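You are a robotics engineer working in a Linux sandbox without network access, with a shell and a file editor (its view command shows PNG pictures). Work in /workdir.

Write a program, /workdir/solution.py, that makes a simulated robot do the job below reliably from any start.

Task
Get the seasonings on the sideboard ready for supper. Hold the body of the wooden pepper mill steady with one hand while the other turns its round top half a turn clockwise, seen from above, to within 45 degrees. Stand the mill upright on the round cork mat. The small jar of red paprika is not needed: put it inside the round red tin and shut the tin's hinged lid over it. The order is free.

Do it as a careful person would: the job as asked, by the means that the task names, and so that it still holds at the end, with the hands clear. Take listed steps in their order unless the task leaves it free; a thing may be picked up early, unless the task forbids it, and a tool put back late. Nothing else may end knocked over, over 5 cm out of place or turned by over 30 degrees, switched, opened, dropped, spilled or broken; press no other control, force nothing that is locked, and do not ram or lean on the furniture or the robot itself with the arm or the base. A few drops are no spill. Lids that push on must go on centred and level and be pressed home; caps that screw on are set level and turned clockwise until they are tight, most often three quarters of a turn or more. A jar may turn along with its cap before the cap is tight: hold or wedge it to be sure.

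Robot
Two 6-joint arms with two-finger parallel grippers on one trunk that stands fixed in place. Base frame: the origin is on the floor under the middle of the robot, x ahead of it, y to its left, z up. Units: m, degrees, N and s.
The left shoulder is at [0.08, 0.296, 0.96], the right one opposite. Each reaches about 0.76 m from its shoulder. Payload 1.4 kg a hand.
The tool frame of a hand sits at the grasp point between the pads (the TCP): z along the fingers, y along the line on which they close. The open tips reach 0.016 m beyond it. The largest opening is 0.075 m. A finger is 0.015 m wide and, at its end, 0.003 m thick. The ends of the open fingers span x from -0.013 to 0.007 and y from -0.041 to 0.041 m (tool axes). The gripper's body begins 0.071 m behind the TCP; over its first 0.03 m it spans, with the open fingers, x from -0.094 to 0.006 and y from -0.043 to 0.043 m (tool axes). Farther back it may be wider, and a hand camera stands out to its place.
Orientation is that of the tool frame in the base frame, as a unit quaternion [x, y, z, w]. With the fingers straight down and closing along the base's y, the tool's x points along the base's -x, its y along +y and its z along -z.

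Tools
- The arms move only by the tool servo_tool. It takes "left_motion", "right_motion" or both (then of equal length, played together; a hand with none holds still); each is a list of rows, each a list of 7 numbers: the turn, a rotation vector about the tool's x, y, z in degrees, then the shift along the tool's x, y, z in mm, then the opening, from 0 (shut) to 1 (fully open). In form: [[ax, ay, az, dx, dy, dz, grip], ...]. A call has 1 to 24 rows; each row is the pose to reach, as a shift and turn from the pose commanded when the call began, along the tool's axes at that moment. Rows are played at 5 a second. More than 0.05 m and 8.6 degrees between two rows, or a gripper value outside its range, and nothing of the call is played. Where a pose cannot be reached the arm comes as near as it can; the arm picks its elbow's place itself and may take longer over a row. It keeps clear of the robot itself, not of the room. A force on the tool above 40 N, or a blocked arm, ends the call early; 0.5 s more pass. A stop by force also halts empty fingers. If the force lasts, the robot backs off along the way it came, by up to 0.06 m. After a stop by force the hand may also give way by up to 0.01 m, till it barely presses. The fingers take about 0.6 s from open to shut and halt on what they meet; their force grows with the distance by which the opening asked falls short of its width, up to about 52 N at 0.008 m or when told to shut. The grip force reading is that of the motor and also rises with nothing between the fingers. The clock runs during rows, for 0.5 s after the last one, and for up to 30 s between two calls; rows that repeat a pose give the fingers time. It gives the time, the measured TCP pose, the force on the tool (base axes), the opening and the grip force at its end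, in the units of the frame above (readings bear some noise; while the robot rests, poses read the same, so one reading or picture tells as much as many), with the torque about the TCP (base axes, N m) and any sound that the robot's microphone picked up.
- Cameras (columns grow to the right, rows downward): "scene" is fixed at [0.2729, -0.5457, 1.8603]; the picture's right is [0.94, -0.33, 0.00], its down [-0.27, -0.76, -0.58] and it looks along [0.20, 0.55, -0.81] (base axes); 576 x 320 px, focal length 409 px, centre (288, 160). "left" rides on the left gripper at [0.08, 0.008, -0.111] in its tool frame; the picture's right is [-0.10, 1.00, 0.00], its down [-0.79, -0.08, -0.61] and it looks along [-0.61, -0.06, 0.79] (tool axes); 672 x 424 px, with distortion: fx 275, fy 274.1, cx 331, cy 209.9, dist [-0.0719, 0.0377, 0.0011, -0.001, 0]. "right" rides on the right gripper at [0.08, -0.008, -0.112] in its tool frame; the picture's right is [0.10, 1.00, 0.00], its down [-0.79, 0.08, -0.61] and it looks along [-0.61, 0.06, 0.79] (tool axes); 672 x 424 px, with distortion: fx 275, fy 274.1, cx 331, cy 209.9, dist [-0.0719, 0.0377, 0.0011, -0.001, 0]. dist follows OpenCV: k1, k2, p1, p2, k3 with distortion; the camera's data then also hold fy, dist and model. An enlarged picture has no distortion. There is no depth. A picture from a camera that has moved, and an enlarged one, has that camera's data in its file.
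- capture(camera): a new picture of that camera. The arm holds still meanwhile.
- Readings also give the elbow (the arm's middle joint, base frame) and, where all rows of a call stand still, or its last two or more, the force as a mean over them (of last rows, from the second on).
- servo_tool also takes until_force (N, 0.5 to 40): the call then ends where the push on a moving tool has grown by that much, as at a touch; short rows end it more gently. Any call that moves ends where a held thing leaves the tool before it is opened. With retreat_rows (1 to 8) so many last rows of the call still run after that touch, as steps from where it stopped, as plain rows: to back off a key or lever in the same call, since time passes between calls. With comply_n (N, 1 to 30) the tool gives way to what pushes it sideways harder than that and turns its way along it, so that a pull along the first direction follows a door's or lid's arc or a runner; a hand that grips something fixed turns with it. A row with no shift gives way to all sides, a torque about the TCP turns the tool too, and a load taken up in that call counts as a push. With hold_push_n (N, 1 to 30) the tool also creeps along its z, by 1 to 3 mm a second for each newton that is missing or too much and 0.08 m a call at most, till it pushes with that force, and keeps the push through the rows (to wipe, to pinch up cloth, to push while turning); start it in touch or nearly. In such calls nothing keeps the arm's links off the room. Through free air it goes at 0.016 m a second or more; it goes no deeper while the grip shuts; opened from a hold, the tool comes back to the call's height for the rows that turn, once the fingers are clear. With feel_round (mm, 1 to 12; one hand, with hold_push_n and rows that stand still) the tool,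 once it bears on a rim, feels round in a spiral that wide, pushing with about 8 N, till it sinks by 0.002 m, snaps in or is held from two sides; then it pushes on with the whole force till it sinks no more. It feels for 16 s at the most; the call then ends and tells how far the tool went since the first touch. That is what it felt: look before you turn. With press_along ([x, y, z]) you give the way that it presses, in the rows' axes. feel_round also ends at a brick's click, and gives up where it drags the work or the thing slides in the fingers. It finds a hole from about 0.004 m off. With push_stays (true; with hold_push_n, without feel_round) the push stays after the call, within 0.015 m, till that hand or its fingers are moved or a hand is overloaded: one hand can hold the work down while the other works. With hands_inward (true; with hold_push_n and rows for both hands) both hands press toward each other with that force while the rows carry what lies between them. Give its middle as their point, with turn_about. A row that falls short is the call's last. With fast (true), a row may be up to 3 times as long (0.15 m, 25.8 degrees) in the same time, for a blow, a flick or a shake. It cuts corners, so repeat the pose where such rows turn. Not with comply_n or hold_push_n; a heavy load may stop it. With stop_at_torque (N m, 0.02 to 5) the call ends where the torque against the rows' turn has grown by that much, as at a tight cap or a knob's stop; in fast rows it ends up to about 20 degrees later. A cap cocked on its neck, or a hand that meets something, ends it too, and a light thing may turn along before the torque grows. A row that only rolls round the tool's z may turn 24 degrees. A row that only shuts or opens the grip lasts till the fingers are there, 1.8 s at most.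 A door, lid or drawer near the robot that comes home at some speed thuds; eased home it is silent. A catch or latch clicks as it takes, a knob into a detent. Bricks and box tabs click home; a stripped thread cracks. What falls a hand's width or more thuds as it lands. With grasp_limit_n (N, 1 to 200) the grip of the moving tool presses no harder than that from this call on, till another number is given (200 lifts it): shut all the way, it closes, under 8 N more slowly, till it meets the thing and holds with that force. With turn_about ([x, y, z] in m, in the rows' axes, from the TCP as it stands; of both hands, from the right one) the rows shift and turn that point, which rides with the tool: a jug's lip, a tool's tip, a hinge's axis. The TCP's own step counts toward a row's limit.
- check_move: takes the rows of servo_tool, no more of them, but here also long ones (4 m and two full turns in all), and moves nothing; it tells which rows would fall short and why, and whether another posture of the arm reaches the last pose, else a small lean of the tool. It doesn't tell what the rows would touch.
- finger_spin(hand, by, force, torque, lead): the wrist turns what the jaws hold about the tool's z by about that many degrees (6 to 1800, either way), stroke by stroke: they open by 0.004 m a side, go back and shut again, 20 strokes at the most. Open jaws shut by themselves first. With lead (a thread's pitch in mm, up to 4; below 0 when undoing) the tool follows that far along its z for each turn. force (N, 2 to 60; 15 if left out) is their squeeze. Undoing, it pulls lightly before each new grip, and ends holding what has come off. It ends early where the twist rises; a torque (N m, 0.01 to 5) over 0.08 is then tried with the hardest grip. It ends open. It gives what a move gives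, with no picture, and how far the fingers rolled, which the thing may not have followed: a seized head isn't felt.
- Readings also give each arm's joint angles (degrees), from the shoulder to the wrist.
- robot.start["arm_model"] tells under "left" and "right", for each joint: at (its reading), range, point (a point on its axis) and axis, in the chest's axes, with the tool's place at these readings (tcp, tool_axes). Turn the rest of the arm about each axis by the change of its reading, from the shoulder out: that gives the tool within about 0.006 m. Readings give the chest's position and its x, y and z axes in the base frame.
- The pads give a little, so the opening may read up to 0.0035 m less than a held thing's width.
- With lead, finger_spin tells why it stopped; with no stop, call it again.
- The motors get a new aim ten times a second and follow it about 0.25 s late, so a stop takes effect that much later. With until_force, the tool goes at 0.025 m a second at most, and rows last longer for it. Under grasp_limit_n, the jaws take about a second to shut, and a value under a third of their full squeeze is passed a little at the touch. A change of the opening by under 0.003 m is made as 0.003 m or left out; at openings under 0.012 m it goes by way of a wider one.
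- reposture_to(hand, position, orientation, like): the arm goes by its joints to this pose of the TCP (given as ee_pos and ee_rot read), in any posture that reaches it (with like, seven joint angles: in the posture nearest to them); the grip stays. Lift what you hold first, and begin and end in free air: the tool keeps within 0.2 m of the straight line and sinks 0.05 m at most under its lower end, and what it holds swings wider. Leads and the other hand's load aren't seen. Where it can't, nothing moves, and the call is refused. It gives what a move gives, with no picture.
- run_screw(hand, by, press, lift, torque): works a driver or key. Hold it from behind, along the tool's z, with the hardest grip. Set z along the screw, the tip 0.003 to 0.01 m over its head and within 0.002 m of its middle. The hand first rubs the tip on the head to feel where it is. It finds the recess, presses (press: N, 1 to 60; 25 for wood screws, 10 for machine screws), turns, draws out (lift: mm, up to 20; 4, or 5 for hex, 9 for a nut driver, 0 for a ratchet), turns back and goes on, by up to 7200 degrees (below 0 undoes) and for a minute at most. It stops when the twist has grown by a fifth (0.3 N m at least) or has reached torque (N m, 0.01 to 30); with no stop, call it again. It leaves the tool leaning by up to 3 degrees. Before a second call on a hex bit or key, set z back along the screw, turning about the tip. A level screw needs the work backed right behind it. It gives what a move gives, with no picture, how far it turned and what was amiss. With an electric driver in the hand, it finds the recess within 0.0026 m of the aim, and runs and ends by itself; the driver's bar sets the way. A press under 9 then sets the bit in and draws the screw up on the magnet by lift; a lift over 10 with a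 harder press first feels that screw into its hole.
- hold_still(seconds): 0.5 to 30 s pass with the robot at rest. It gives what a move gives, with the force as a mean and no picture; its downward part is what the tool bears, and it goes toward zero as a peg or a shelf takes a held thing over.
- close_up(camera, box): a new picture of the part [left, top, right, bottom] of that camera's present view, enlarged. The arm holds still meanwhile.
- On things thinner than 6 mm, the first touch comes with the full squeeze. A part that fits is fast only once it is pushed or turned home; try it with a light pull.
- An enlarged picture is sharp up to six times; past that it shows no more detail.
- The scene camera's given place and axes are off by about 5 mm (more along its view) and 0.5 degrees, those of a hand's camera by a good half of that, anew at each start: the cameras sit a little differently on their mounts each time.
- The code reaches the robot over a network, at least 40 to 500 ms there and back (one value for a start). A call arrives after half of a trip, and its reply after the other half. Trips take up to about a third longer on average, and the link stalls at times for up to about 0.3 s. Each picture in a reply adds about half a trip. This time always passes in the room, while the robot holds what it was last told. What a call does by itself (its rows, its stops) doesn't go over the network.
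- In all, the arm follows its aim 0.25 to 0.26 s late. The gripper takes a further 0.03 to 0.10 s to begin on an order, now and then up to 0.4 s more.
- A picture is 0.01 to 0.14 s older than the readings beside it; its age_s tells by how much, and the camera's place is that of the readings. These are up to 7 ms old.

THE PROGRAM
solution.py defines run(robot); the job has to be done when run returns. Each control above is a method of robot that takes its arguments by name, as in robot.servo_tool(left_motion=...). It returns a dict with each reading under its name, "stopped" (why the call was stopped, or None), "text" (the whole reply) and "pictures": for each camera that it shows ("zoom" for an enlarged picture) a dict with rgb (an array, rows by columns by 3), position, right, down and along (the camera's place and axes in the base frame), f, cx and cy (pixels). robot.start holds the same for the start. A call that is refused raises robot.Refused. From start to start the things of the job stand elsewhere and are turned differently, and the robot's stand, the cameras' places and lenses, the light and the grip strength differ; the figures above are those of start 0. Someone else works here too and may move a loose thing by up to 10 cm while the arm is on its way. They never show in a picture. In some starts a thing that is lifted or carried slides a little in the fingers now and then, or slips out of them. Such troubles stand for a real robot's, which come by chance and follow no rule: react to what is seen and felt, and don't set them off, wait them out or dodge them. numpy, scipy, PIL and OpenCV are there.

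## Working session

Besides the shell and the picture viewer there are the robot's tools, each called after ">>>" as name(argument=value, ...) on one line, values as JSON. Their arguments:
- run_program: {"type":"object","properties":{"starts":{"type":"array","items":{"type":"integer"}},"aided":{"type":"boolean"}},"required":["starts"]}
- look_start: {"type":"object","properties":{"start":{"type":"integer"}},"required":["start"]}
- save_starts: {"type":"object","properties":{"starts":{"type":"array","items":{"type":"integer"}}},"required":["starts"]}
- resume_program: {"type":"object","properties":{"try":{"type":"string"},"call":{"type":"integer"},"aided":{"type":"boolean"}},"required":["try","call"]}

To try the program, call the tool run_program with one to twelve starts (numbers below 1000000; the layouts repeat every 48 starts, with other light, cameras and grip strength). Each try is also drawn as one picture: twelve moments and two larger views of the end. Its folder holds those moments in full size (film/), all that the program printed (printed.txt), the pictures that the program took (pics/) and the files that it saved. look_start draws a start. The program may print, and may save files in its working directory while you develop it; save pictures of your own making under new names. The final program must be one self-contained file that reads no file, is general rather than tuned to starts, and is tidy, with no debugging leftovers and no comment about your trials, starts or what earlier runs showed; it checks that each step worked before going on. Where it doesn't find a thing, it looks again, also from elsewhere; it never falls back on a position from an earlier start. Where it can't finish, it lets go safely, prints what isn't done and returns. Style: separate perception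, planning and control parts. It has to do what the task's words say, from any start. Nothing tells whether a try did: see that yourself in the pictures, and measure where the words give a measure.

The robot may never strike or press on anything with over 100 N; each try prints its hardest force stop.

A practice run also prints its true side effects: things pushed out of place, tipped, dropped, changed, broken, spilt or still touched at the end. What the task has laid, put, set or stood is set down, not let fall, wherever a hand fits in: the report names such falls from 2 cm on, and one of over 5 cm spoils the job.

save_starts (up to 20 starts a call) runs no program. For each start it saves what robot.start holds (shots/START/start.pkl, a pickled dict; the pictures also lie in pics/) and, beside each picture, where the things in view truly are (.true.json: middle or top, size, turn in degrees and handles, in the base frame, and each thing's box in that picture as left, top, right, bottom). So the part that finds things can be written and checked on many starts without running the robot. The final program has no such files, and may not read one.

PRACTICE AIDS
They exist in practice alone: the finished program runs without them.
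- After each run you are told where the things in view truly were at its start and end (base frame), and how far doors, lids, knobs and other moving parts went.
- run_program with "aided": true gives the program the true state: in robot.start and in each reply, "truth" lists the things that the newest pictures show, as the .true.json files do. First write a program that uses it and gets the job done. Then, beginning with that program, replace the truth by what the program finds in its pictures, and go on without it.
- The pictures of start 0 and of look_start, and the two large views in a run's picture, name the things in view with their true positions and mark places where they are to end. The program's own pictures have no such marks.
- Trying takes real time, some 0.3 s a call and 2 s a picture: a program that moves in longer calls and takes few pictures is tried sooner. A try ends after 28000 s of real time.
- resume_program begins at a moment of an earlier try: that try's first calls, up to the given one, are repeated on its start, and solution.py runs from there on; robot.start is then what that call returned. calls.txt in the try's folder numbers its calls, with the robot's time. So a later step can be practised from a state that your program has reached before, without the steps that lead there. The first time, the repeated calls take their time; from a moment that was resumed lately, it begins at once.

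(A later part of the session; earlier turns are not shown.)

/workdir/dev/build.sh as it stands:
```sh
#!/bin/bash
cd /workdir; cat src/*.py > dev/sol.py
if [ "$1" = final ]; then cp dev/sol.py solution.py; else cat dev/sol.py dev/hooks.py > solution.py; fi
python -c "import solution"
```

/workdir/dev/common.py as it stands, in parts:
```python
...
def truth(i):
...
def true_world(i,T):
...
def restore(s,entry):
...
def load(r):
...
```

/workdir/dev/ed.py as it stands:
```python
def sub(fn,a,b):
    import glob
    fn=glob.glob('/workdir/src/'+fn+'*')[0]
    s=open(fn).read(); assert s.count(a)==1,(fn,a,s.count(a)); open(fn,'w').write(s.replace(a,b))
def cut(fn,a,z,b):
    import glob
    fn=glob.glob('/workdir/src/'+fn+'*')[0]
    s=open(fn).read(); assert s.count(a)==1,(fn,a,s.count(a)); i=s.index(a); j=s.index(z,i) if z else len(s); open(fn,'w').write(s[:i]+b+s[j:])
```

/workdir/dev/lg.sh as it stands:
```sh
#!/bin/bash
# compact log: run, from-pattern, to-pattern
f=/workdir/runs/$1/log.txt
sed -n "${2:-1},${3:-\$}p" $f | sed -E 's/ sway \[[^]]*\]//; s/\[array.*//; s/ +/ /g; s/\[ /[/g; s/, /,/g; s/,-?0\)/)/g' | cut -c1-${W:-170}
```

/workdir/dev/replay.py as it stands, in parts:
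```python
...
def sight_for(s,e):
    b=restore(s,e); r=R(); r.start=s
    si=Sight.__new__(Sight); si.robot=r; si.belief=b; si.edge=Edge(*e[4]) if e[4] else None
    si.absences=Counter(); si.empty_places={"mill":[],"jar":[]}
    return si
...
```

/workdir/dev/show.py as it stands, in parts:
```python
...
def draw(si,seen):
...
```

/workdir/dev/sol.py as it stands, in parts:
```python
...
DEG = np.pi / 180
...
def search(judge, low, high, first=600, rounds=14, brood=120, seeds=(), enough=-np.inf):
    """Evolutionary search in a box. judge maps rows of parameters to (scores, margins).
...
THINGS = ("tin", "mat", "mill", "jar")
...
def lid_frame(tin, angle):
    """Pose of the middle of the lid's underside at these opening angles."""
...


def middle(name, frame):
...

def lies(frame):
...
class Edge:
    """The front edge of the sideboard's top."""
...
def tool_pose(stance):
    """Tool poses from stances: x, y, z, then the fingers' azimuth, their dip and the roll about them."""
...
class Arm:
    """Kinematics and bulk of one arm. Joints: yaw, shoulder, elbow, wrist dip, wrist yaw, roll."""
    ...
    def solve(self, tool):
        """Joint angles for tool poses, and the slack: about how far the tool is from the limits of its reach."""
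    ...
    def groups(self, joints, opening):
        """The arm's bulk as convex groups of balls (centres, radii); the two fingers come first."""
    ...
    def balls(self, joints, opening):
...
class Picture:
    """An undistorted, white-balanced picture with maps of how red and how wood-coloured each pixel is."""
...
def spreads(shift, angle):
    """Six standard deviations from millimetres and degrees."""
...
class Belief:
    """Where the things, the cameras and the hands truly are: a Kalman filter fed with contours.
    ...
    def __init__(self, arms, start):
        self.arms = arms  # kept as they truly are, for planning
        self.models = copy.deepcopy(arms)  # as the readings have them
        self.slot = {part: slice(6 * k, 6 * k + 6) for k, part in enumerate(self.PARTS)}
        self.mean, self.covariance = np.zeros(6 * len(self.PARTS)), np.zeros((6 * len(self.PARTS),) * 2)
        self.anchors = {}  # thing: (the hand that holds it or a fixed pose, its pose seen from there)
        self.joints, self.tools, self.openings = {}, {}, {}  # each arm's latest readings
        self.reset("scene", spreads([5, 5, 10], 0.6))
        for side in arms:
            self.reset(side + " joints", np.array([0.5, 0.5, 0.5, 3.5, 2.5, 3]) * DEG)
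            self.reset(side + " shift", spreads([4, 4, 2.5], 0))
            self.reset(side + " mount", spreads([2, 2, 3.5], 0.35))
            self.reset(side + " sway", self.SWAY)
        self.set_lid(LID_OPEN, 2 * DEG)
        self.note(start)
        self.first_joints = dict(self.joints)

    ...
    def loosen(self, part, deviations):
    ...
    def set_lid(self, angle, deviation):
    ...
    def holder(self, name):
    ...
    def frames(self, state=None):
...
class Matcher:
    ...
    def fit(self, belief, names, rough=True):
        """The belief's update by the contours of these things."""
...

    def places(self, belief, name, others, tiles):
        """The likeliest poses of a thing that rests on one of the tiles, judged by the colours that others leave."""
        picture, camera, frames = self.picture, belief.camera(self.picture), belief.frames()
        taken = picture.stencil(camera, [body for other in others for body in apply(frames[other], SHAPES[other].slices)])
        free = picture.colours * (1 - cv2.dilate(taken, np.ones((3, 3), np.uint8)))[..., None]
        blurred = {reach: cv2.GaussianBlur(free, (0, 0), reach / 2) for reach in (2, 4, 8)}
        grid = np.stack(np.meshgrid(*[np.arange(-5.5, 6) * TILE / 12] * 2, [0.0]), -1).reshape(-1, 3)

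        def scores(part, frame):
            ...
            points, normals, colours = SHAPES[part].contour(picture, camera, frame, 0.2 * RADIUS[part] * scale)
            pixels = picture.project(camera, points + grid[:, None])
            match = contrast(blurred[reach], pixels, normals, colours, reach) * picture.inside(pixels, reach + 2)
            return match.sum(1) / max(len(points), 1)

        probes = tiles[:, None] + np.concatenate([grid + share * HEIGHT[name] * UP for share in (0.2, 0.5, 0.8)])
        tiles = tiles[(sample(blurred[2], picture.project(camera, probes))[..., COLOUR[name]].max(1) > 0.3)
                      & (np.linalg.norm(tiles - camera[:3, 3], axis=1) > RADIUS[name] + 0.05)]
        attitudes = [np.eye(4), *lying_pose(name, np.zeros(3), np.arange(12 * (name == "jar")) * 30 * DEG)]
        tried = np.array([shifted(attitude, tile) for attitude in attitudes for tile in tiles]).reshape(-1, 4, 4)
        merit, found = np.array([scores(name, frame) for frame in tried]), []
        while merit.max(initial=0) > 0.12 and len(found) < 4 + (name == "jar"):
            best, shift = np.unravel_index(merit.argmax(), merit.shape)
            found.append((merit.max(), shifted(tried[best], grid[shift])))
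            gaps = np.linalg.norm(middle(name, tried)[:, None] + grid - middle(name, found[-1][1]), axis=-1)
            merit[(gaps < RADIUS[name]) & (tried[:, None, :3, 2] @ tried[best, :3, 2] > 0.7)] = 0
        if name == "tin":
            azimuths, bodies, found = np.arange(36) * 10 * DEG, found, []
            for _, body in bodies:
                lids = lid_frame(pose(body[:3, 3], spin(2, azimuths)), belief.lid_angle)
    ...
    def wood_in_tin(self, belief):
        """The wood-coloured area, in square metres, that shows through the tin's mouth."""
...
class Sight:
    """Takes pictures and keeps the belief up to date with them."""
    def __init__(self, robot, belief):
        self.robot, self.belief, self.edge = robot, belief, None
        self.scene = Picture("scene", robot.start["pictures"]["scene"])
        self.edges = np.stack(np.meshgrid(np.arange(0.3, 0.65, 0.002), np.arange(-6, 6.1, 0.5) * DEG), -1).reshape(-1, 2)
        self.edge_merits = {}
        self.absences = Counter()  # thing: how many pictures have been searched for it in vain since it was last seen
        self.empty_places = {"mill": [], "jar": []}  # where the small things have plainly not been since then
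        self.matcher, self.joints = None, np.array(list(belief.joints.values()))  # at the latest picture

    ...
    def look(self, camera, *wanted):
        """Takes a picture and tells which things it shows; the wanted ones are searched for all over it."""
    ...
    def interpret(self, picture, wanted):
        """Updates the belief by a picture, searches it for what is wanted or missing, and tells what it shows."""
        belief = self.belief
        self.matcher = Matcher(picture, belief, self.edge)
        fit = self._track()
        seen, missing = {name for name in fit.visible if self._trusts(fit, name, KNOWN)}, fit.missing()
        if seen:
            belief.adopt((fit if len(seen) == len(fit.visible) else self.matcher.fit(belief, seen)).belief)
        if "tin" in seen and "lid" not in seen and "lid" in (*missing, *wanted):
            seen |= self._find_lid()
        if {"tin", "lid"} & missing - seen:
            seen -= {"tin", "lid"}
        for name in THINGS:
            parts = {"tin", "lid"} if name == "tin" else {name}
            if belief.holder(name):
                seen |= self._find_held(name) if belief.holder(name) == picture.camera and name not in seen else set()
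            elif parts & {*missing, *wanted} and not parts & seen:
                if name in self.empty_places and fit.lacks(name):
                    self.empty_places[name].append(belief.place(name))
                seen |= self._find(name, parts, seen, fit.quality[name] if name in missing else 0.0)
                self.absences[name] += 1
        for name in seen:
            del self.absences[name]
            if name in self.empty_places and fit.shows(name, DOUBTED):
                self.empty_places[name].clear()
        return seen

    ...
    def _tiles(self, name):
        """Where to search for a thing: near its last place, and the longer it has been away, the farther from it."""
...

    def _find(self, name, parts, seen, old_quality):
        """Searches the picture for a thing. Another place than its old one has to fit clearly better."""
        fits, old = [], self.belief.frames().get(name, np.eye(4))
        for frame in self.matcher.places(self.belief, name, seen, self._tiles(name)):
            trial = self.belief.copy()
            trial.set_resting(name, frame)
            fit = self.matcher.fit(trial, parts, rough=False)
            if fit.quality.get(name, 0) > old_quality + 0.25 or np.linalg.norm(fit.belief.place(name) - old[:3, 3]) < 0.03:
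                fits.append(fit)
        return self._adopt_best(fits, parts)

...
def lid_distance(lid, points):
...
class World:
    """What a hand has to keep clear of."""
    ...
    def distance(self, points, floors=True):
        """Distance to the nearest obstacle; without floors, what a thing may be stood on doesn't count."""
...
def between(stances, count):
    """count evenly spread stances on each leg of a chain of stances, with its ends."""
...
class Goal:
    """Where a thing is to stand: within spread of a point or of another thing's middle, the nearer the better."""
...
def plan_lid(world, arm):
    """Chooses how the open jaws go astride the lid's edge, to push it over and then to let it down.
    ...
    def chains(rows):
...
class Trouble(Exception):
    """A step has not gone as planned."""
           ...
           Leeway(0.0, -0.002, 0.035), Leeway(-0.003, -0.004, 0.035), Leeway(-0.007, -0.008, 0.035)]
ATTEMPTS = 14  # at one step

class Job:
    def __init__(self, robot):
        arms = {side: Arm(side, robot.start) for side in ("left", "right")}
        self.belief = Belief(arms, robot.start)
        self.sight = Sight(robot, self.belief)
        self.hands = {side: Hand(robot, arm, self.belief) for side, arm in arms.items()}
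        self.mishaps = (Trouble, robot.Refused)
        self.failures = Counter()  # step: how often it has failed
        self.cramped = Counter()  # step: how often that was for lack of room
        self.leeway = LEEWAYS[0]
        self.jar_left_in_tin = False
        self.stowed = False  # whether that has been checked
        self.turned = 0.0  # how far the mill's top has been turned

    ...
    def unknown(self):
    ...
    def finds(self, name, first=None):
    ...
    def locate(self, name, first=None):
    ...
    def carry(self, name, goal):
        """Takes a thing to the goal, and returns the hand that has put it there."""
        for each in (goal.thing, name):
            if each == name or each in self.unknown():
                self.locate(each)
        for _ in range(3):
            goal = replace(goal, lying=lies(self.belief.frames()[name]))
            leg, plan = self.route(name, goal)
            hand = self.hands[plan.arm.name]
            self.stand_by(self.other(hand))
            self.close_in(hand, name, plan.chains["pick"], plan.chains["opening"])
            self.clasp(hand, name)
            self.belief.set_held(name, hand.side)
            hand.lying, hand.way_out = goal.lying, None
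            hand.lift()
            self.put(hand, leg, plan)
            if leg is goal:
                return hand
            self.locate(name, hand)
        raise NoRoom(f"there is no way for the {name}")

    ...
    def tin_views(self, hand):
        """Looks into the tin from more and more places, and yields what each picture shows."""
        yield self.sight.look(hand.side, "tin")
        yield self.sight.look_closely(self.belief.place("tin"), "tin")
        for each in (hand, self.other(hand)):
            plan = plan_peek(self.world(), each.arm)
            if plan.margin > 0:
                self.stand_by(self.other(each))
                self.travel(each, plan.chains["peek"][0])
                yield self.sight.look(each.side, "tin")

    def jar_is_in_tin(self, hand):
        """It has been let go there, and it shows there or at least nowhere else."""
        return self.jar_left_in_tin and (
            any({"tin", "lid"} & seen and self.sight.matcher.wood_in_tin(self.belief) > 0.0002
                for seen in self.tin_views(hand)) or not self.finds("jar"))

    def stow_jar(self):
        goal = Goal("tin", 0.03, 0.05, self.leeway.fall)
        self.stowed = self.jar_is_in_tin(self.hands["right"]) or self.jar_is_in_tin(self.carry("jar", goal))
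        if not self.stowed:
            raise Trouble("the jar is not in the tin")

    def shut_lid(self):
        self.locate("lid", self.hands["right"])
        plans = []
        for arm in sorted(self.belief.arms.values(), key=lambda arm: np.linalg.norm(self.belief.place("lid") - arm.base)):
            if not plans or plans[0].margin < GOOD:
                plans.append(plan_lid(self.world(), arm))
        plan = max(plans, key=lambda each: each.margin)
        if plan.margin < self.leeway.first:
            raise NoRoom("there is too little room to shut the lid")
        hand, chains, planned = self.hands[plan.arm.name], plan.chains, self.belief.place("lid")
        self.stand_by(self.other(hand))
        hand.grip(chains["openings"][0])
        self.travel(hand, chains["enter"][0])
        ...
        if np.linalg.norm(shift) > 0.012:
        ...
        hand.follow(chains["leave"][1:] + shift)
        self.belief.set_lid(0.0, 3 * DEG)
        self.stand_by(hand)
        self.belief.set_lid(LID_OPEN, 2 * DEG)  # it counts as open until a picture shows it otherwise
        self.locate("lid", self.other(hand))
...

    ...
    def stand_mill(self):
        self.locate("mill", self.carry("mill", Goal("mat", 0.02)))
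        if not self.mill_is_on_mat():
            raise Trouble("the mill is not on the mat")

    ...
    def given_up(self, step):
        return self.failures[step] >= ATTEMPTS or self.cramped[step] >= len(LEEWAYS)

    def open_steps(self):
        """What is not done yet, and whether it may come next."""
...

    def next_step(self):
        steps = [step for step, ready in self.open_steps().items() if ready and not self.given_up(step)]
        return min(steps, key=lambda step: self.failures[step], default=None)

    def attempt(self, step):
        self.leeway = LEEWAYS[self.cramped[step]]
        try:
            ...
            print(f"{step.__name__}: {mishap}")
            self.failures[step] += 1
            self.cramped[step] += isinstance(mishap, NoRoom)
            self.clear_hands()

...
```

```bash
cd /workdir/dev; export OMP_NUM_THREADS=1 OPENBLAS_NUM_THREADS=1; W=200 ./lg.sh 023_start1 146 167; python - <<'E'
import cv2,numpy as np
ims=[cv2.resize(cv2.imread('/workdir/runs/023_start1/see%03d.jpg'%k),(672,424)) for k in (35,38,39,43)]
cv2.imwrite('/workdir/dev/v.png',np.vstack([np.hstack(ims[:2]),np.hstack(ims[2:])]))
E
```

```text
 see 36 right ['lid'] tin*(547,-223) mat(590,513) mill*(636,192) lid106 | chi0 tin 0.95/0.7 lid 0.71/0.2 mill 0.85/0.7
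 see 37 left ['lid'] tin*(547,-223) mat*(590,513) mill*(636,192) lid*106 | chi1 mill 0.96/1.0 tin 0.88/1.0 lid 0.90/0.3 mat 0.97/0.4
 plan_lid right margin 8.5 8.1s {'swing': [534,-270,1057,18,33,-86]}
 t232 r 2 [520,-230,1091,7,56,1] lag [1.2 0.9 -3.4] [-0.3 0.4 -0.2] w64.4 F [0. -0.9 0.3] 
 plan_path right margin 12.9 0.0s {}
 t236 r 18 [607,-314,1135,57,12,10] lag [1.1 -1.2 -2.5] [0.5 0.4 0.2] w64.4 F [-10.3 6.3 -5.4] 
 see 38 right ['lid'] tin(547,-223) mat(590,513) mill*(636,192) lid*106 | chi2 lid 0.78/0.8 mill 0.58/0.3
 t240 r 6 [635,-268,1126,58,11,11] lag [5. 1. -5.6] [0.1 0.6 -0. ] w64.4 F [-2.8 -1.3 1.6] 
 t241 r 1 [642,-267,1119,58,11,11] lag [2.3 1.3 -3.9] [0.1 0.5 0.1] w64.4 F [6.3 -3.5 3.4] 
 t246 r 22 [540,-270,1055,18,33,-85] lag [-2.1 0.7 -3. ] [-0.4 0.5 -0.3] w43.6 F [4. 0. 2.5] 
 t248 r 5 [501,-282,1082,18,33,-86] lag [-2.5 -0.5 -2.8] [-0.2 0.3 0.2] w43.6 F [4.6 1.3 2.2] {'heard': 'thud'}
 plan_path right margin 12.2 0.0s {}
 t253 r 18 [371,-330,1079,33,40,-1] lag [0.8 -0.4 1.1] [0.5 0.1 -0.2] w43.6 F [1.5 0.4 0.5] 
 see 39 left ['lid'] tin(547,-223) mat*(590,512) mill*(636,192) lid105 | chi0 mill 0.97/1.0 tin 0.21/1.0 lid -0.01/0.3 mat 0.99/0.4
 see 40 right ['lid'] tin(547,-223) mat*(590,512) mill*(636,192) lid105 | chi6 tin 0.52/0.9 lid 0.02/0.6 mill 0.63/1.0 mat 0.97/1.0
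 see 41 scene ['lid'] tin(547,-223) mat(590,512) mill(636,192) lid105 | chi0 lid 0.10/1.0 tin 0.12/1.0 sway 
 see 42 scene ['lid'] tin(547,-223) mat*(590,512) mill*(636,192) lid105 | chi0 mill 0.98/1.0 lid 0.15/1.0 tin 0.46/1.0 mat 0.98/1.0 sway 
 plan_path right margin 91.1 0.0s {}
 t265 r 21 [371,-130,1080,-12,40,0] lag [1. 0.1 0.4] [-0.2 0. -0.6] w43.6 F [-1.6 -4. -3.6] 
 see 43 right ['lid'] tin*(548,-221) mat(590,512) mill*(636,191) lid*-1 | chi17 tin 0.57/0.9 lid -0.00/0.5 mill 0.64/1.0
== shut_lid None turned 0 
 see 44 left ['mill'] tin*(556,-217) mat*(590,512) mill*(636,192) lid*-1 | chi0 mill 0.96/1.0 lid 0.55/1.0 tin 0.39/0.6 mat 1.00/0.4
```

View /workdir/dev/v.png

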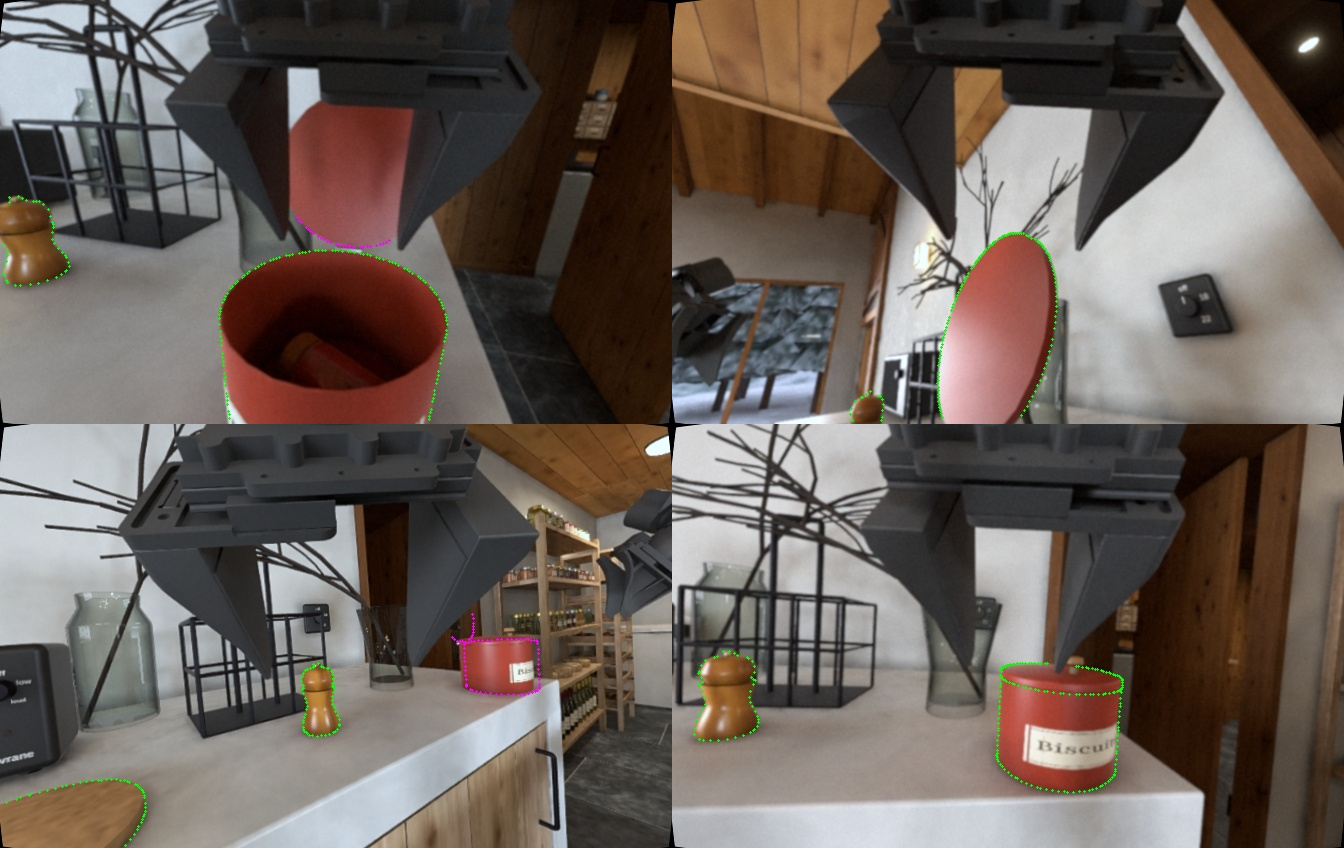

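```bash
cd /workdir; ls runs/023_start1 | grep -v see | head -20; python - <<'E'
import glob,re
for d in sorted(glob.glob('runs/02[0-3]_*')):
    L=open(d+'/log.txt').read().split('\n'); pre=None; post=None; st=0
    for l in L:
        m=re.search(r'tin\*\((-?\d+),(-?\d+)',l)
        if l.startswith(' plan_lid'): st=1; pl=l if st==1 else pl
        if l.startswith('== shut_lid None'): st=2
        if m:
            p=(int(m[1]),int(m[2]))
            if st==0 or st==1 and 'lid*10' in l: pre=p
            elif st==2: post=p
    if pre and post:
        dd=(post[0]-pre[0],post[1]-pre[1])
        if max(map(abs,dd))>3: print(d,pre,dd,pl[:90])
E
```

```text
calls.txt
film
film.png
log.txt
pics
printed.txt
rec.pkl
solution.py
runs/023_start1 (547, -223) (8, 7)  plan_lid right margin 8.5 8.1s {'swing': [534, -270, 1057, 18, 33, -86]}
```

```bash
cd /workdir/dev; export OMP_NUM_THREADS=1 OPENBLAS_NUM_THREADS=1; cat > lid1.py <<'E'
from common import *
s,rec=load('023_start1'); e=rec[38]; b=restore(s,e); w=World(Edge(*e[4]),b.frames(),b.lid_angle); A=b.arms['right']
p=plan_lid(w,A); print(p.margin)
S=p.chains['swing']; O=p.chains['openings']; ang=np.arange(0,111,1)*DEG; L=lid_frame(w.things['tin'],ang)
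P=between(np.r_[p.chains['enter'][:1],S,p.chains['leave'][1:]],3); Oi=np.interp(np.arange(len(P))/3-1,np.arange(8),O)
for st,o in zip(P,Oi):
    G=A.groups(A.solve(tool_pose(st))[0],o)
    tin=[(replace(w,things={'tin':w.things['tin']},back=1).distance(c)-r).min()*1e3 for c,r in G[:5]]
    c,r=A.balls(A.solve(tool_pose(st))[0],o); gap=(lid_distance(L,c)-r).min(1); free=ang[gap>0]/DEG
    runs=np.split(free,np.where(np.diff(free)>1.5)[0]+1)
    print((st*np.r_[1e3,1e3,1e3,[1/DEG]*3]).round(),'%.0f'%(o*1e3),np.round(tin),[(round(x[0]),round(x[-1])) for x in runs if len(x)])
E
python lid1.py
```

```text
0.008501252501998383
[ 609. -316. 1132.   58.   11.   11.] 65 [100. 111. 137. 170. 118.] [(0, 64), (66, 110)]
[ 620. -300. 1128.   58.   11.   11.] 65 [ 96. 105. 126. 158. 101.] [(0, 63), (79, 110)]
[ 630. -283. 1125.   58.   11.   11.] 65 [ 92. 102. 116. 148.  84.] [(0, 61), (85, 110)]
[ 640. -266. 1121.   58.   11.   11.] 65 [ 88. 100. 108. 139.  67.] [(0, 59), (91, 110)]
[ 634. -267. 1121.   56.   12.    5.] 64 [ 84. 100. 106. 138.  71.] [(0, 54), (88, 106)]
[ 627. -267. 1122.   54.   13.   -2.] 63 [ 81. 100. 104. 138.  75.] [(0, 50), (84, 102)]
[ 621. -267. 1122.   52.   14.   -9.] 62 [ 78. 101. 103. 137.  81.] [(0, 47), (80, 97)]
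[ 615. -267. 1122.   50.   15.  -15.] 61 [ 75. 101. 100. 136.  86.] [(0, 43), (76, 93), (108, 110)]
[ 608. -268. 1121.   48.   16.  -22.] 60 [ 71. 100.  97. 134.  92.] [(0, 40), (71, 88), (104, 110)]
[ 602. -268. 1120.   46.   17.  -29.] 59 [ 69. 100.  94. 132.  98.] [(0, 37), (67, 83), (99, 110)]
[ 596. -268. 1118.   45.   18.  -35.] 58 [ 65.  99.  91. 129. 103.] [(0, 34), (62, 79), (95, 110)]
[ 590. -268. 1116.   43.   19.  -41.] 57 [ 62.  97.  88. 126. 108.] [(0, 31), (58, 74), (91, 110)]
[ 583. -268. 1114.   41.   20.  -47.] 56 [ 59.  96.  85. 122. 113.] [(0, 28), (53, 69), (87, 110)]
[ 578. -269. 1111.   39.   22.  -52.] 55 [ 56.  93.  82. 118. 116.] [(0, 26), (48, 65), (83, 110)]
[ 572. -269. 1107.   37.   23.  -57.] 54 [ 52.  91.  79. 114. 119.] [(0, 24), (43, 60), (79, 110)]
[ 567. -269. 1104.   35.   24.  -62.] 53 [ 49.  88.  77. 110. 123.] [(0, 21), (39, 56), (75, 110)]
[ 562. -269. 1100.   33.   25.  -65.] 52 [ 45.  84.  74. 106. 124.] [(0, 18), (35, 52), (71, 110)]
[ 557. -269. 1095.   31.   26.  -69.] 51 [ 41.  80.  71. 102. 125.] [(0, 16), (31, 49), (67, 110)]
[ 553. -269. 1091.   29.   27.  -72.] 50 [ 36.  76.  69.  98. 124.] [(0, 13), (28, 45), (62, 110)]
[ 549. -269. 1086.   27.   28.  -75.] 50 [ 31.  71.  65.  93. 122.] [(0, 9), (25, 41), (58, 110)]
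[ 545. -270. 1080.   26.   29.  -78.] 49 [ 26.  66.  63.  89. 119.] [(0, 5), (23, 38), (54, 110)]
[ 541. -270. 1075.   24.   30.  -80.] 48 [ 20.  60.  60.  85. 116.] [(0, 1), (20, 35), (49, 110)]
[ 539. -270. 1069.   22.   31.  -82.] 47 [ 15.  54.  57.  80. 113.] [(17, 32), (45, 110)]
[ 536. -270. 1063.   20.   32.  -84.] 46 [ 10.  49.  53.  75. 109.] [(15, 27), (42, 110)]
[ 534. -270. 1057.   18.   33.  -86.] 45 [  5.  43.  49.  70. 106.] [(12, 22), (40, 110)]
[ 521. -274. 1066.   18.   33.  -86.] 45 [  8.  50.  65.  85. 121.] [(12, 24), (37, 110)]
[ 507. -279. 1075.   18.   33.  -86.] 45 [ 15.  57.  81. 100. 137.] [(0, 2), (11, 25), (36, 110)]
[ 494. -283. 1084.   18.   33.  -86.] 45 [ 26.  65.  98. 116. 153.] [(0, 26), (34, 110)]
```

```bash
cd /workdir/dev; export OMP_NUM_THREADS=1 OPENBLAS_NUM_THREADS=1; cat > e8.py <<'E'
from ed import *
sub('10','''                seen |= self._find(name, parts, seen, fit.quality[name] if name in missing else 0.0)
''','''                others = set(belief.frames()) - missing - parts | seen
                seen |= self._find(name, parts, others, fit.quality[name] if name in missing else 0.0)
''')
sub('10','def _find(self, name, parts, seen, old_quality):','def _find(self, name, parts, others, old_quality):')
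sub('10','self.matcher.places(self.belief, name, seen, self._tiles(name))','self.matcher.places(self.belief, name, others, self._tiles(name))')
cut('40','    def jar_is_in_tin(','    def shut_lid','''    def jar_is_in_tin(self, hand):
        """Its cap shows in there; or it has been let go there, and shows nowhere else."""
        return any({"tin", "lid"} & seen and self.sight.matcher.wood_in_tin(self.belief) > 0.0002
                   for seen in self.tin_views(hand)) or self.jar_left_in_tin and not self.finds("jar")

    def stow_jar(self):
        hand = self.hands["right"]
        if not self.jar_left_in_tin and self.finds("jar"):
            hand = self.carry("jar", Goal("tin", 0.03, 0.05, self.leeway.fall))
        self.locate("tin", hand)
        self.stowed = self.jar_left_in_tin = self.jar_is_in_tin(hand)
        if not self.stowed:
            raise Trouble("the jar is not to be seen in the tin")
        self.belief.anchors.pop("jar", None)

''')
sub('40','''        self.locate("tin", hand)
        self.stowed''','''        self.stowed''')
sub('40','''        yield self.sight.look(hand.side, "tin")
        yield self.sight.look_closely''','''        self.locate("tin", hand)
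        yield {"tin"}
        yield self.sight.look_closely''')
sub('40','''        self.belief.set_lid(0.0, 3 * DEG)
''','''        self.belief.set_lid(0.0, 3 * DEG)
        self.belief.loosen("tin", spreads([6, 6, 0], [0, 0, 5]))
''')
sub('40','ATTEMPTS = 14  # at one step','MISHAPS = 7  # after so many, lack of room apart, a step is given up')
sub('40','self.failures[step] >= ATTEMPTS or','self.failures[step] - self.cramped[step] >= MISHAPS or')
E
python e8.py; ./build.sh; cat > reg2.py <<'E'
# false finds of the jar where it is not on the sideboard; wood seen in the empty tin
from replay import *
import glob,os
for r in sys.argv[1:]:
    s,rec=load(r); had=False; out=[]; W=[]; n=0
    for k,e in enumerate(rec):
        A=e[2]['anchors']; b=restore(s,e)
        gone=(had and 'jar' not in A) or (r=='023_start33' and 10<=k<70)
        had|='jar' in A
        if e[4] is None: continue
        if gone:
            if k%2 and r!='023_start33': continue
            si=sight_for(s,e); si.belief.anchors.pop('jar',None); seen=si.interpret(Picture(e[0],e[1]),['jar']); n+=1
            if 'jar' in seen:
                f=si.matcher.fit(si.belief,si.belief.frames(),False); j=si.belief.frames()['jar']
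                out.append('%d%s:FP(%.0f,%.0f%s q%.2f/%.1f)'%(k,e[0][0],*(middle('jar',j)[:2]*1e3),' lying'*bool(lies(j)),f.quality.get('jar',0),f.visible.get('jar',0)))
        if (not gone or r=='023_start33') and not b.holder('jar') and 'tin' in A and k<70:
            si=sight_for(s,e); seen=si.interpret(Picture(e[0],e[1]),[])
            if {'tin','lid'}&seen:
                w=si.matcher.wood_in_tin(si.belief)*1e6
                if w>20: W.append((k,round(w)))
    print(r,n,' '.join(out),'empty wood',W,flush=True)
E
R=$(ls ../runs | grep -E '^022'); (python reg2.py 023_start33 $(echo $R | cut -d' ' -f1-4) > a.txt 2>&1 & python reg2.py $(echo $R | cut -d' ' -f5-12) > b.txt 2>&1; wait); cat a.txt b.txt
```

```text
023_start33 60 13l:FP(765,-346 lying q0.58/0.4) empty wood []
022_start209 16  empty wood []
022_start218 0  empty wood []
022_start235 17  empty wood []
022_start240 11  empty wood []
022_start244 16  empty wood []
022_start254 12  empty wood []
022_start255 13  empty wood []
022_start258 15  empty wood []
022_start261 14  empty wood []
022_start263 15  empty wood []
022_start265 13  empty wood []
022_start267 13  empty wood []
```

```bash
cd /workdir/dev; export OMP_NUM_THREADS=1 OPENBLAS_NUM_THREADS=1; cat > e9.py <<'E'
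from ed import *
sub('40','''        self.locate("tin", hand)
        yield {"tin"}
        yield self.sight.look_closely''','''        yield self.sight.look(hand.side, "tin")
        yield self.sight.look_closely''')
sub('40','''        hand = self.hands["right"]
        if not self.jar_left_in_tin''','''        hand = self.hands["right"]
        self.locate("tin", hand)
        if not self.jar_left_in_tin''')
sub('40','''        for each in (goal.thing, name):
            if each == name or each in self.unknown():
                self.locate(each)
''','')
sub('40','''        self.locate("mill", self.carry("mill", Goal("mat", 0.02)))
''','''        self.locate("mat")
        self.locate("mill")
        self.locate("mill", self.carry("mill", Goal("mat", 0.02)))
''')
sub('40','> 0.0002','> 0.0001')
E
python e9.py; ./build.sh; python - <<'E'
from show import *
s,rec=load('023_start33'); e=rec[13]
si=sight_for(s,e); si.belief.anchors.pop('jar',None); seen=si.interpret(Picture(e[0],e[1]),['jar'])
cv2.imwrite('/workdir/dev/v.png',draw(si,seen))
E
```

```text
(no output)
```

View /workdir/dev/v.png

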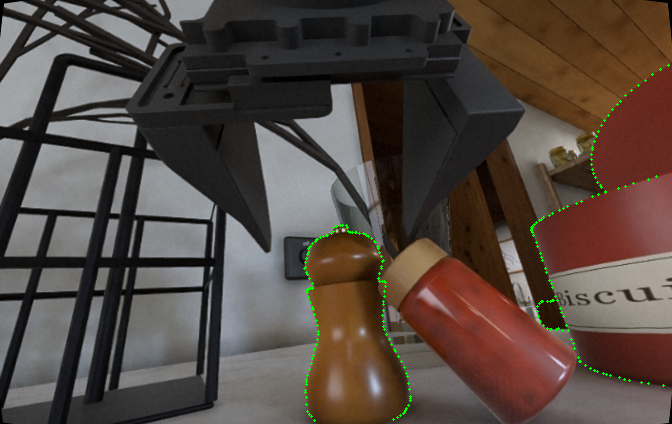

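```bash
cd /workdir/dev; export OMP_NUM_THREADS=1 OPENBLAS_NUM_THREADS=1; cat > e10.py <<'E'
from ed import *
cut('40','    def next_step(self):','    def attempt','''    def next_step(self):
        """A step that lacks room, or has failed twice, waits for the others, which may clear its way."""
        steps = [step for step, ready in self.open_steps().items() if ready and not self.given_up(step)]
        return min(steps, key=lambda step: (self.failures[step] + self.cramped[step]) // 2, default=None)

''')
E
python e10.py; ./build.sh; cat > reg3.py <<'E'
from common import *
class R: pass
for i in map(int,sys.argv[1:]):
    s,T=truth(i); w=true_world(i,T); r=R(); r.start=s
    b=Belief({n:Arm(n,s) for n in('left','right')},s); si=Sight(r,b); t=time.time(); seen=si.interpret(si.scene,THINGS); F=b.frames(); o=''
    for n in THINGS:
        if n not in F: o+=' %s:none'%n; continue
        d=np.linalg.norm(F[n][:3,3]-w.things[n][:3,3])*1e3
        if d>22 or lies(F[n]): o+=' %s:off%.0f%s'%(n,d,' lying'*bool(lies(F[n])))
        if n=='tin' and F[n][:3,0]@w.things[n][:3,0]<np.cos(12*DEG): o+=' yaw'
    if o: print(i,o,'%.1fs'%(time.time()-t),flush=True)
E
(python reg3.py $(seq 0 23) > a.txt 2>&1 & python reg3.py $(seq 24 47) > b.txt 2>&1; wait); cat a.txt b.txt
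```

```text
3  jar:off25 1.5s
4  jar:off27 lying 1.1s
7  mat:off26 1.3s
9  jar:none 1.1s
11  tin:none mat:none jar:none 1.4s
16  mill:none 1.2s
18  jar:off37 lying 1.3s
20  mat:none 1.2s
22  jar:off28 lying 1.3s
28  mat:off25 1.3s
30  tin:off22 mat:off29 mill:off27 jar:off41 lying 1.1s
34  jar:off22 lying 1.2s
37  tin:off24 jar:off26 lying 1.0s
38  jar:off37 lying 1.3s
```

```bash
cd /workdir/dev; export OMP_NUM_THREADS=1 OPENBLAS_NUM_THREADS=1; cat > e11.py <<'E'
from ed import *
sub('10','def places(self, belief, name, others, tiles):','def places(self, belief, name, others, tiles, may_lie):')
sub('10','np.arange(12 * (name == "jar")) * 30 * DEG','np.arange(12 * may_lie) * 30 * DEG')
sub('10','len(found) < 4 + (name == "jar")','len(found) < 4 + may_lie')
sub('10','others, self._tiles(name)):','others, self._tiles(name), name in self.may_lie):')
sub('10','''        self.matcher, self.joints = None''','''        self.may_lie = set()  # the things that may have fallen over
        self.matcher, self.joints = None''')
sub('40','''            self.failures[step] += 1
''','''            self.sight.may_lie.add("jar")
            self.failures[step] += 1
''')
E
python e11.py; sed -i 's/si.absences=Counter();/si.absences=Counter(); si.may_lie={"jar"};/' replay.py; ./build.sh; (python reg3.py $(seq 0 23) > a.txt 2>&1 & python reg3.py $(seq 24 47) > b.txt 2>&1; wait); cat a.txt b.txt
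```

```text
3  jar:off25 1.1s
7  mat:off28 1.1s
9  jar:none 0.9s
11  tin:none mat:none jar:none 0.8s
16  mill:none 1.0s
20  mat:none 1.0s
28  mat:off23 1.1s
30  tin:off23 mat:off31 mill:off28 jar:off26 1.0s
37  tin:off26 0.8s
```

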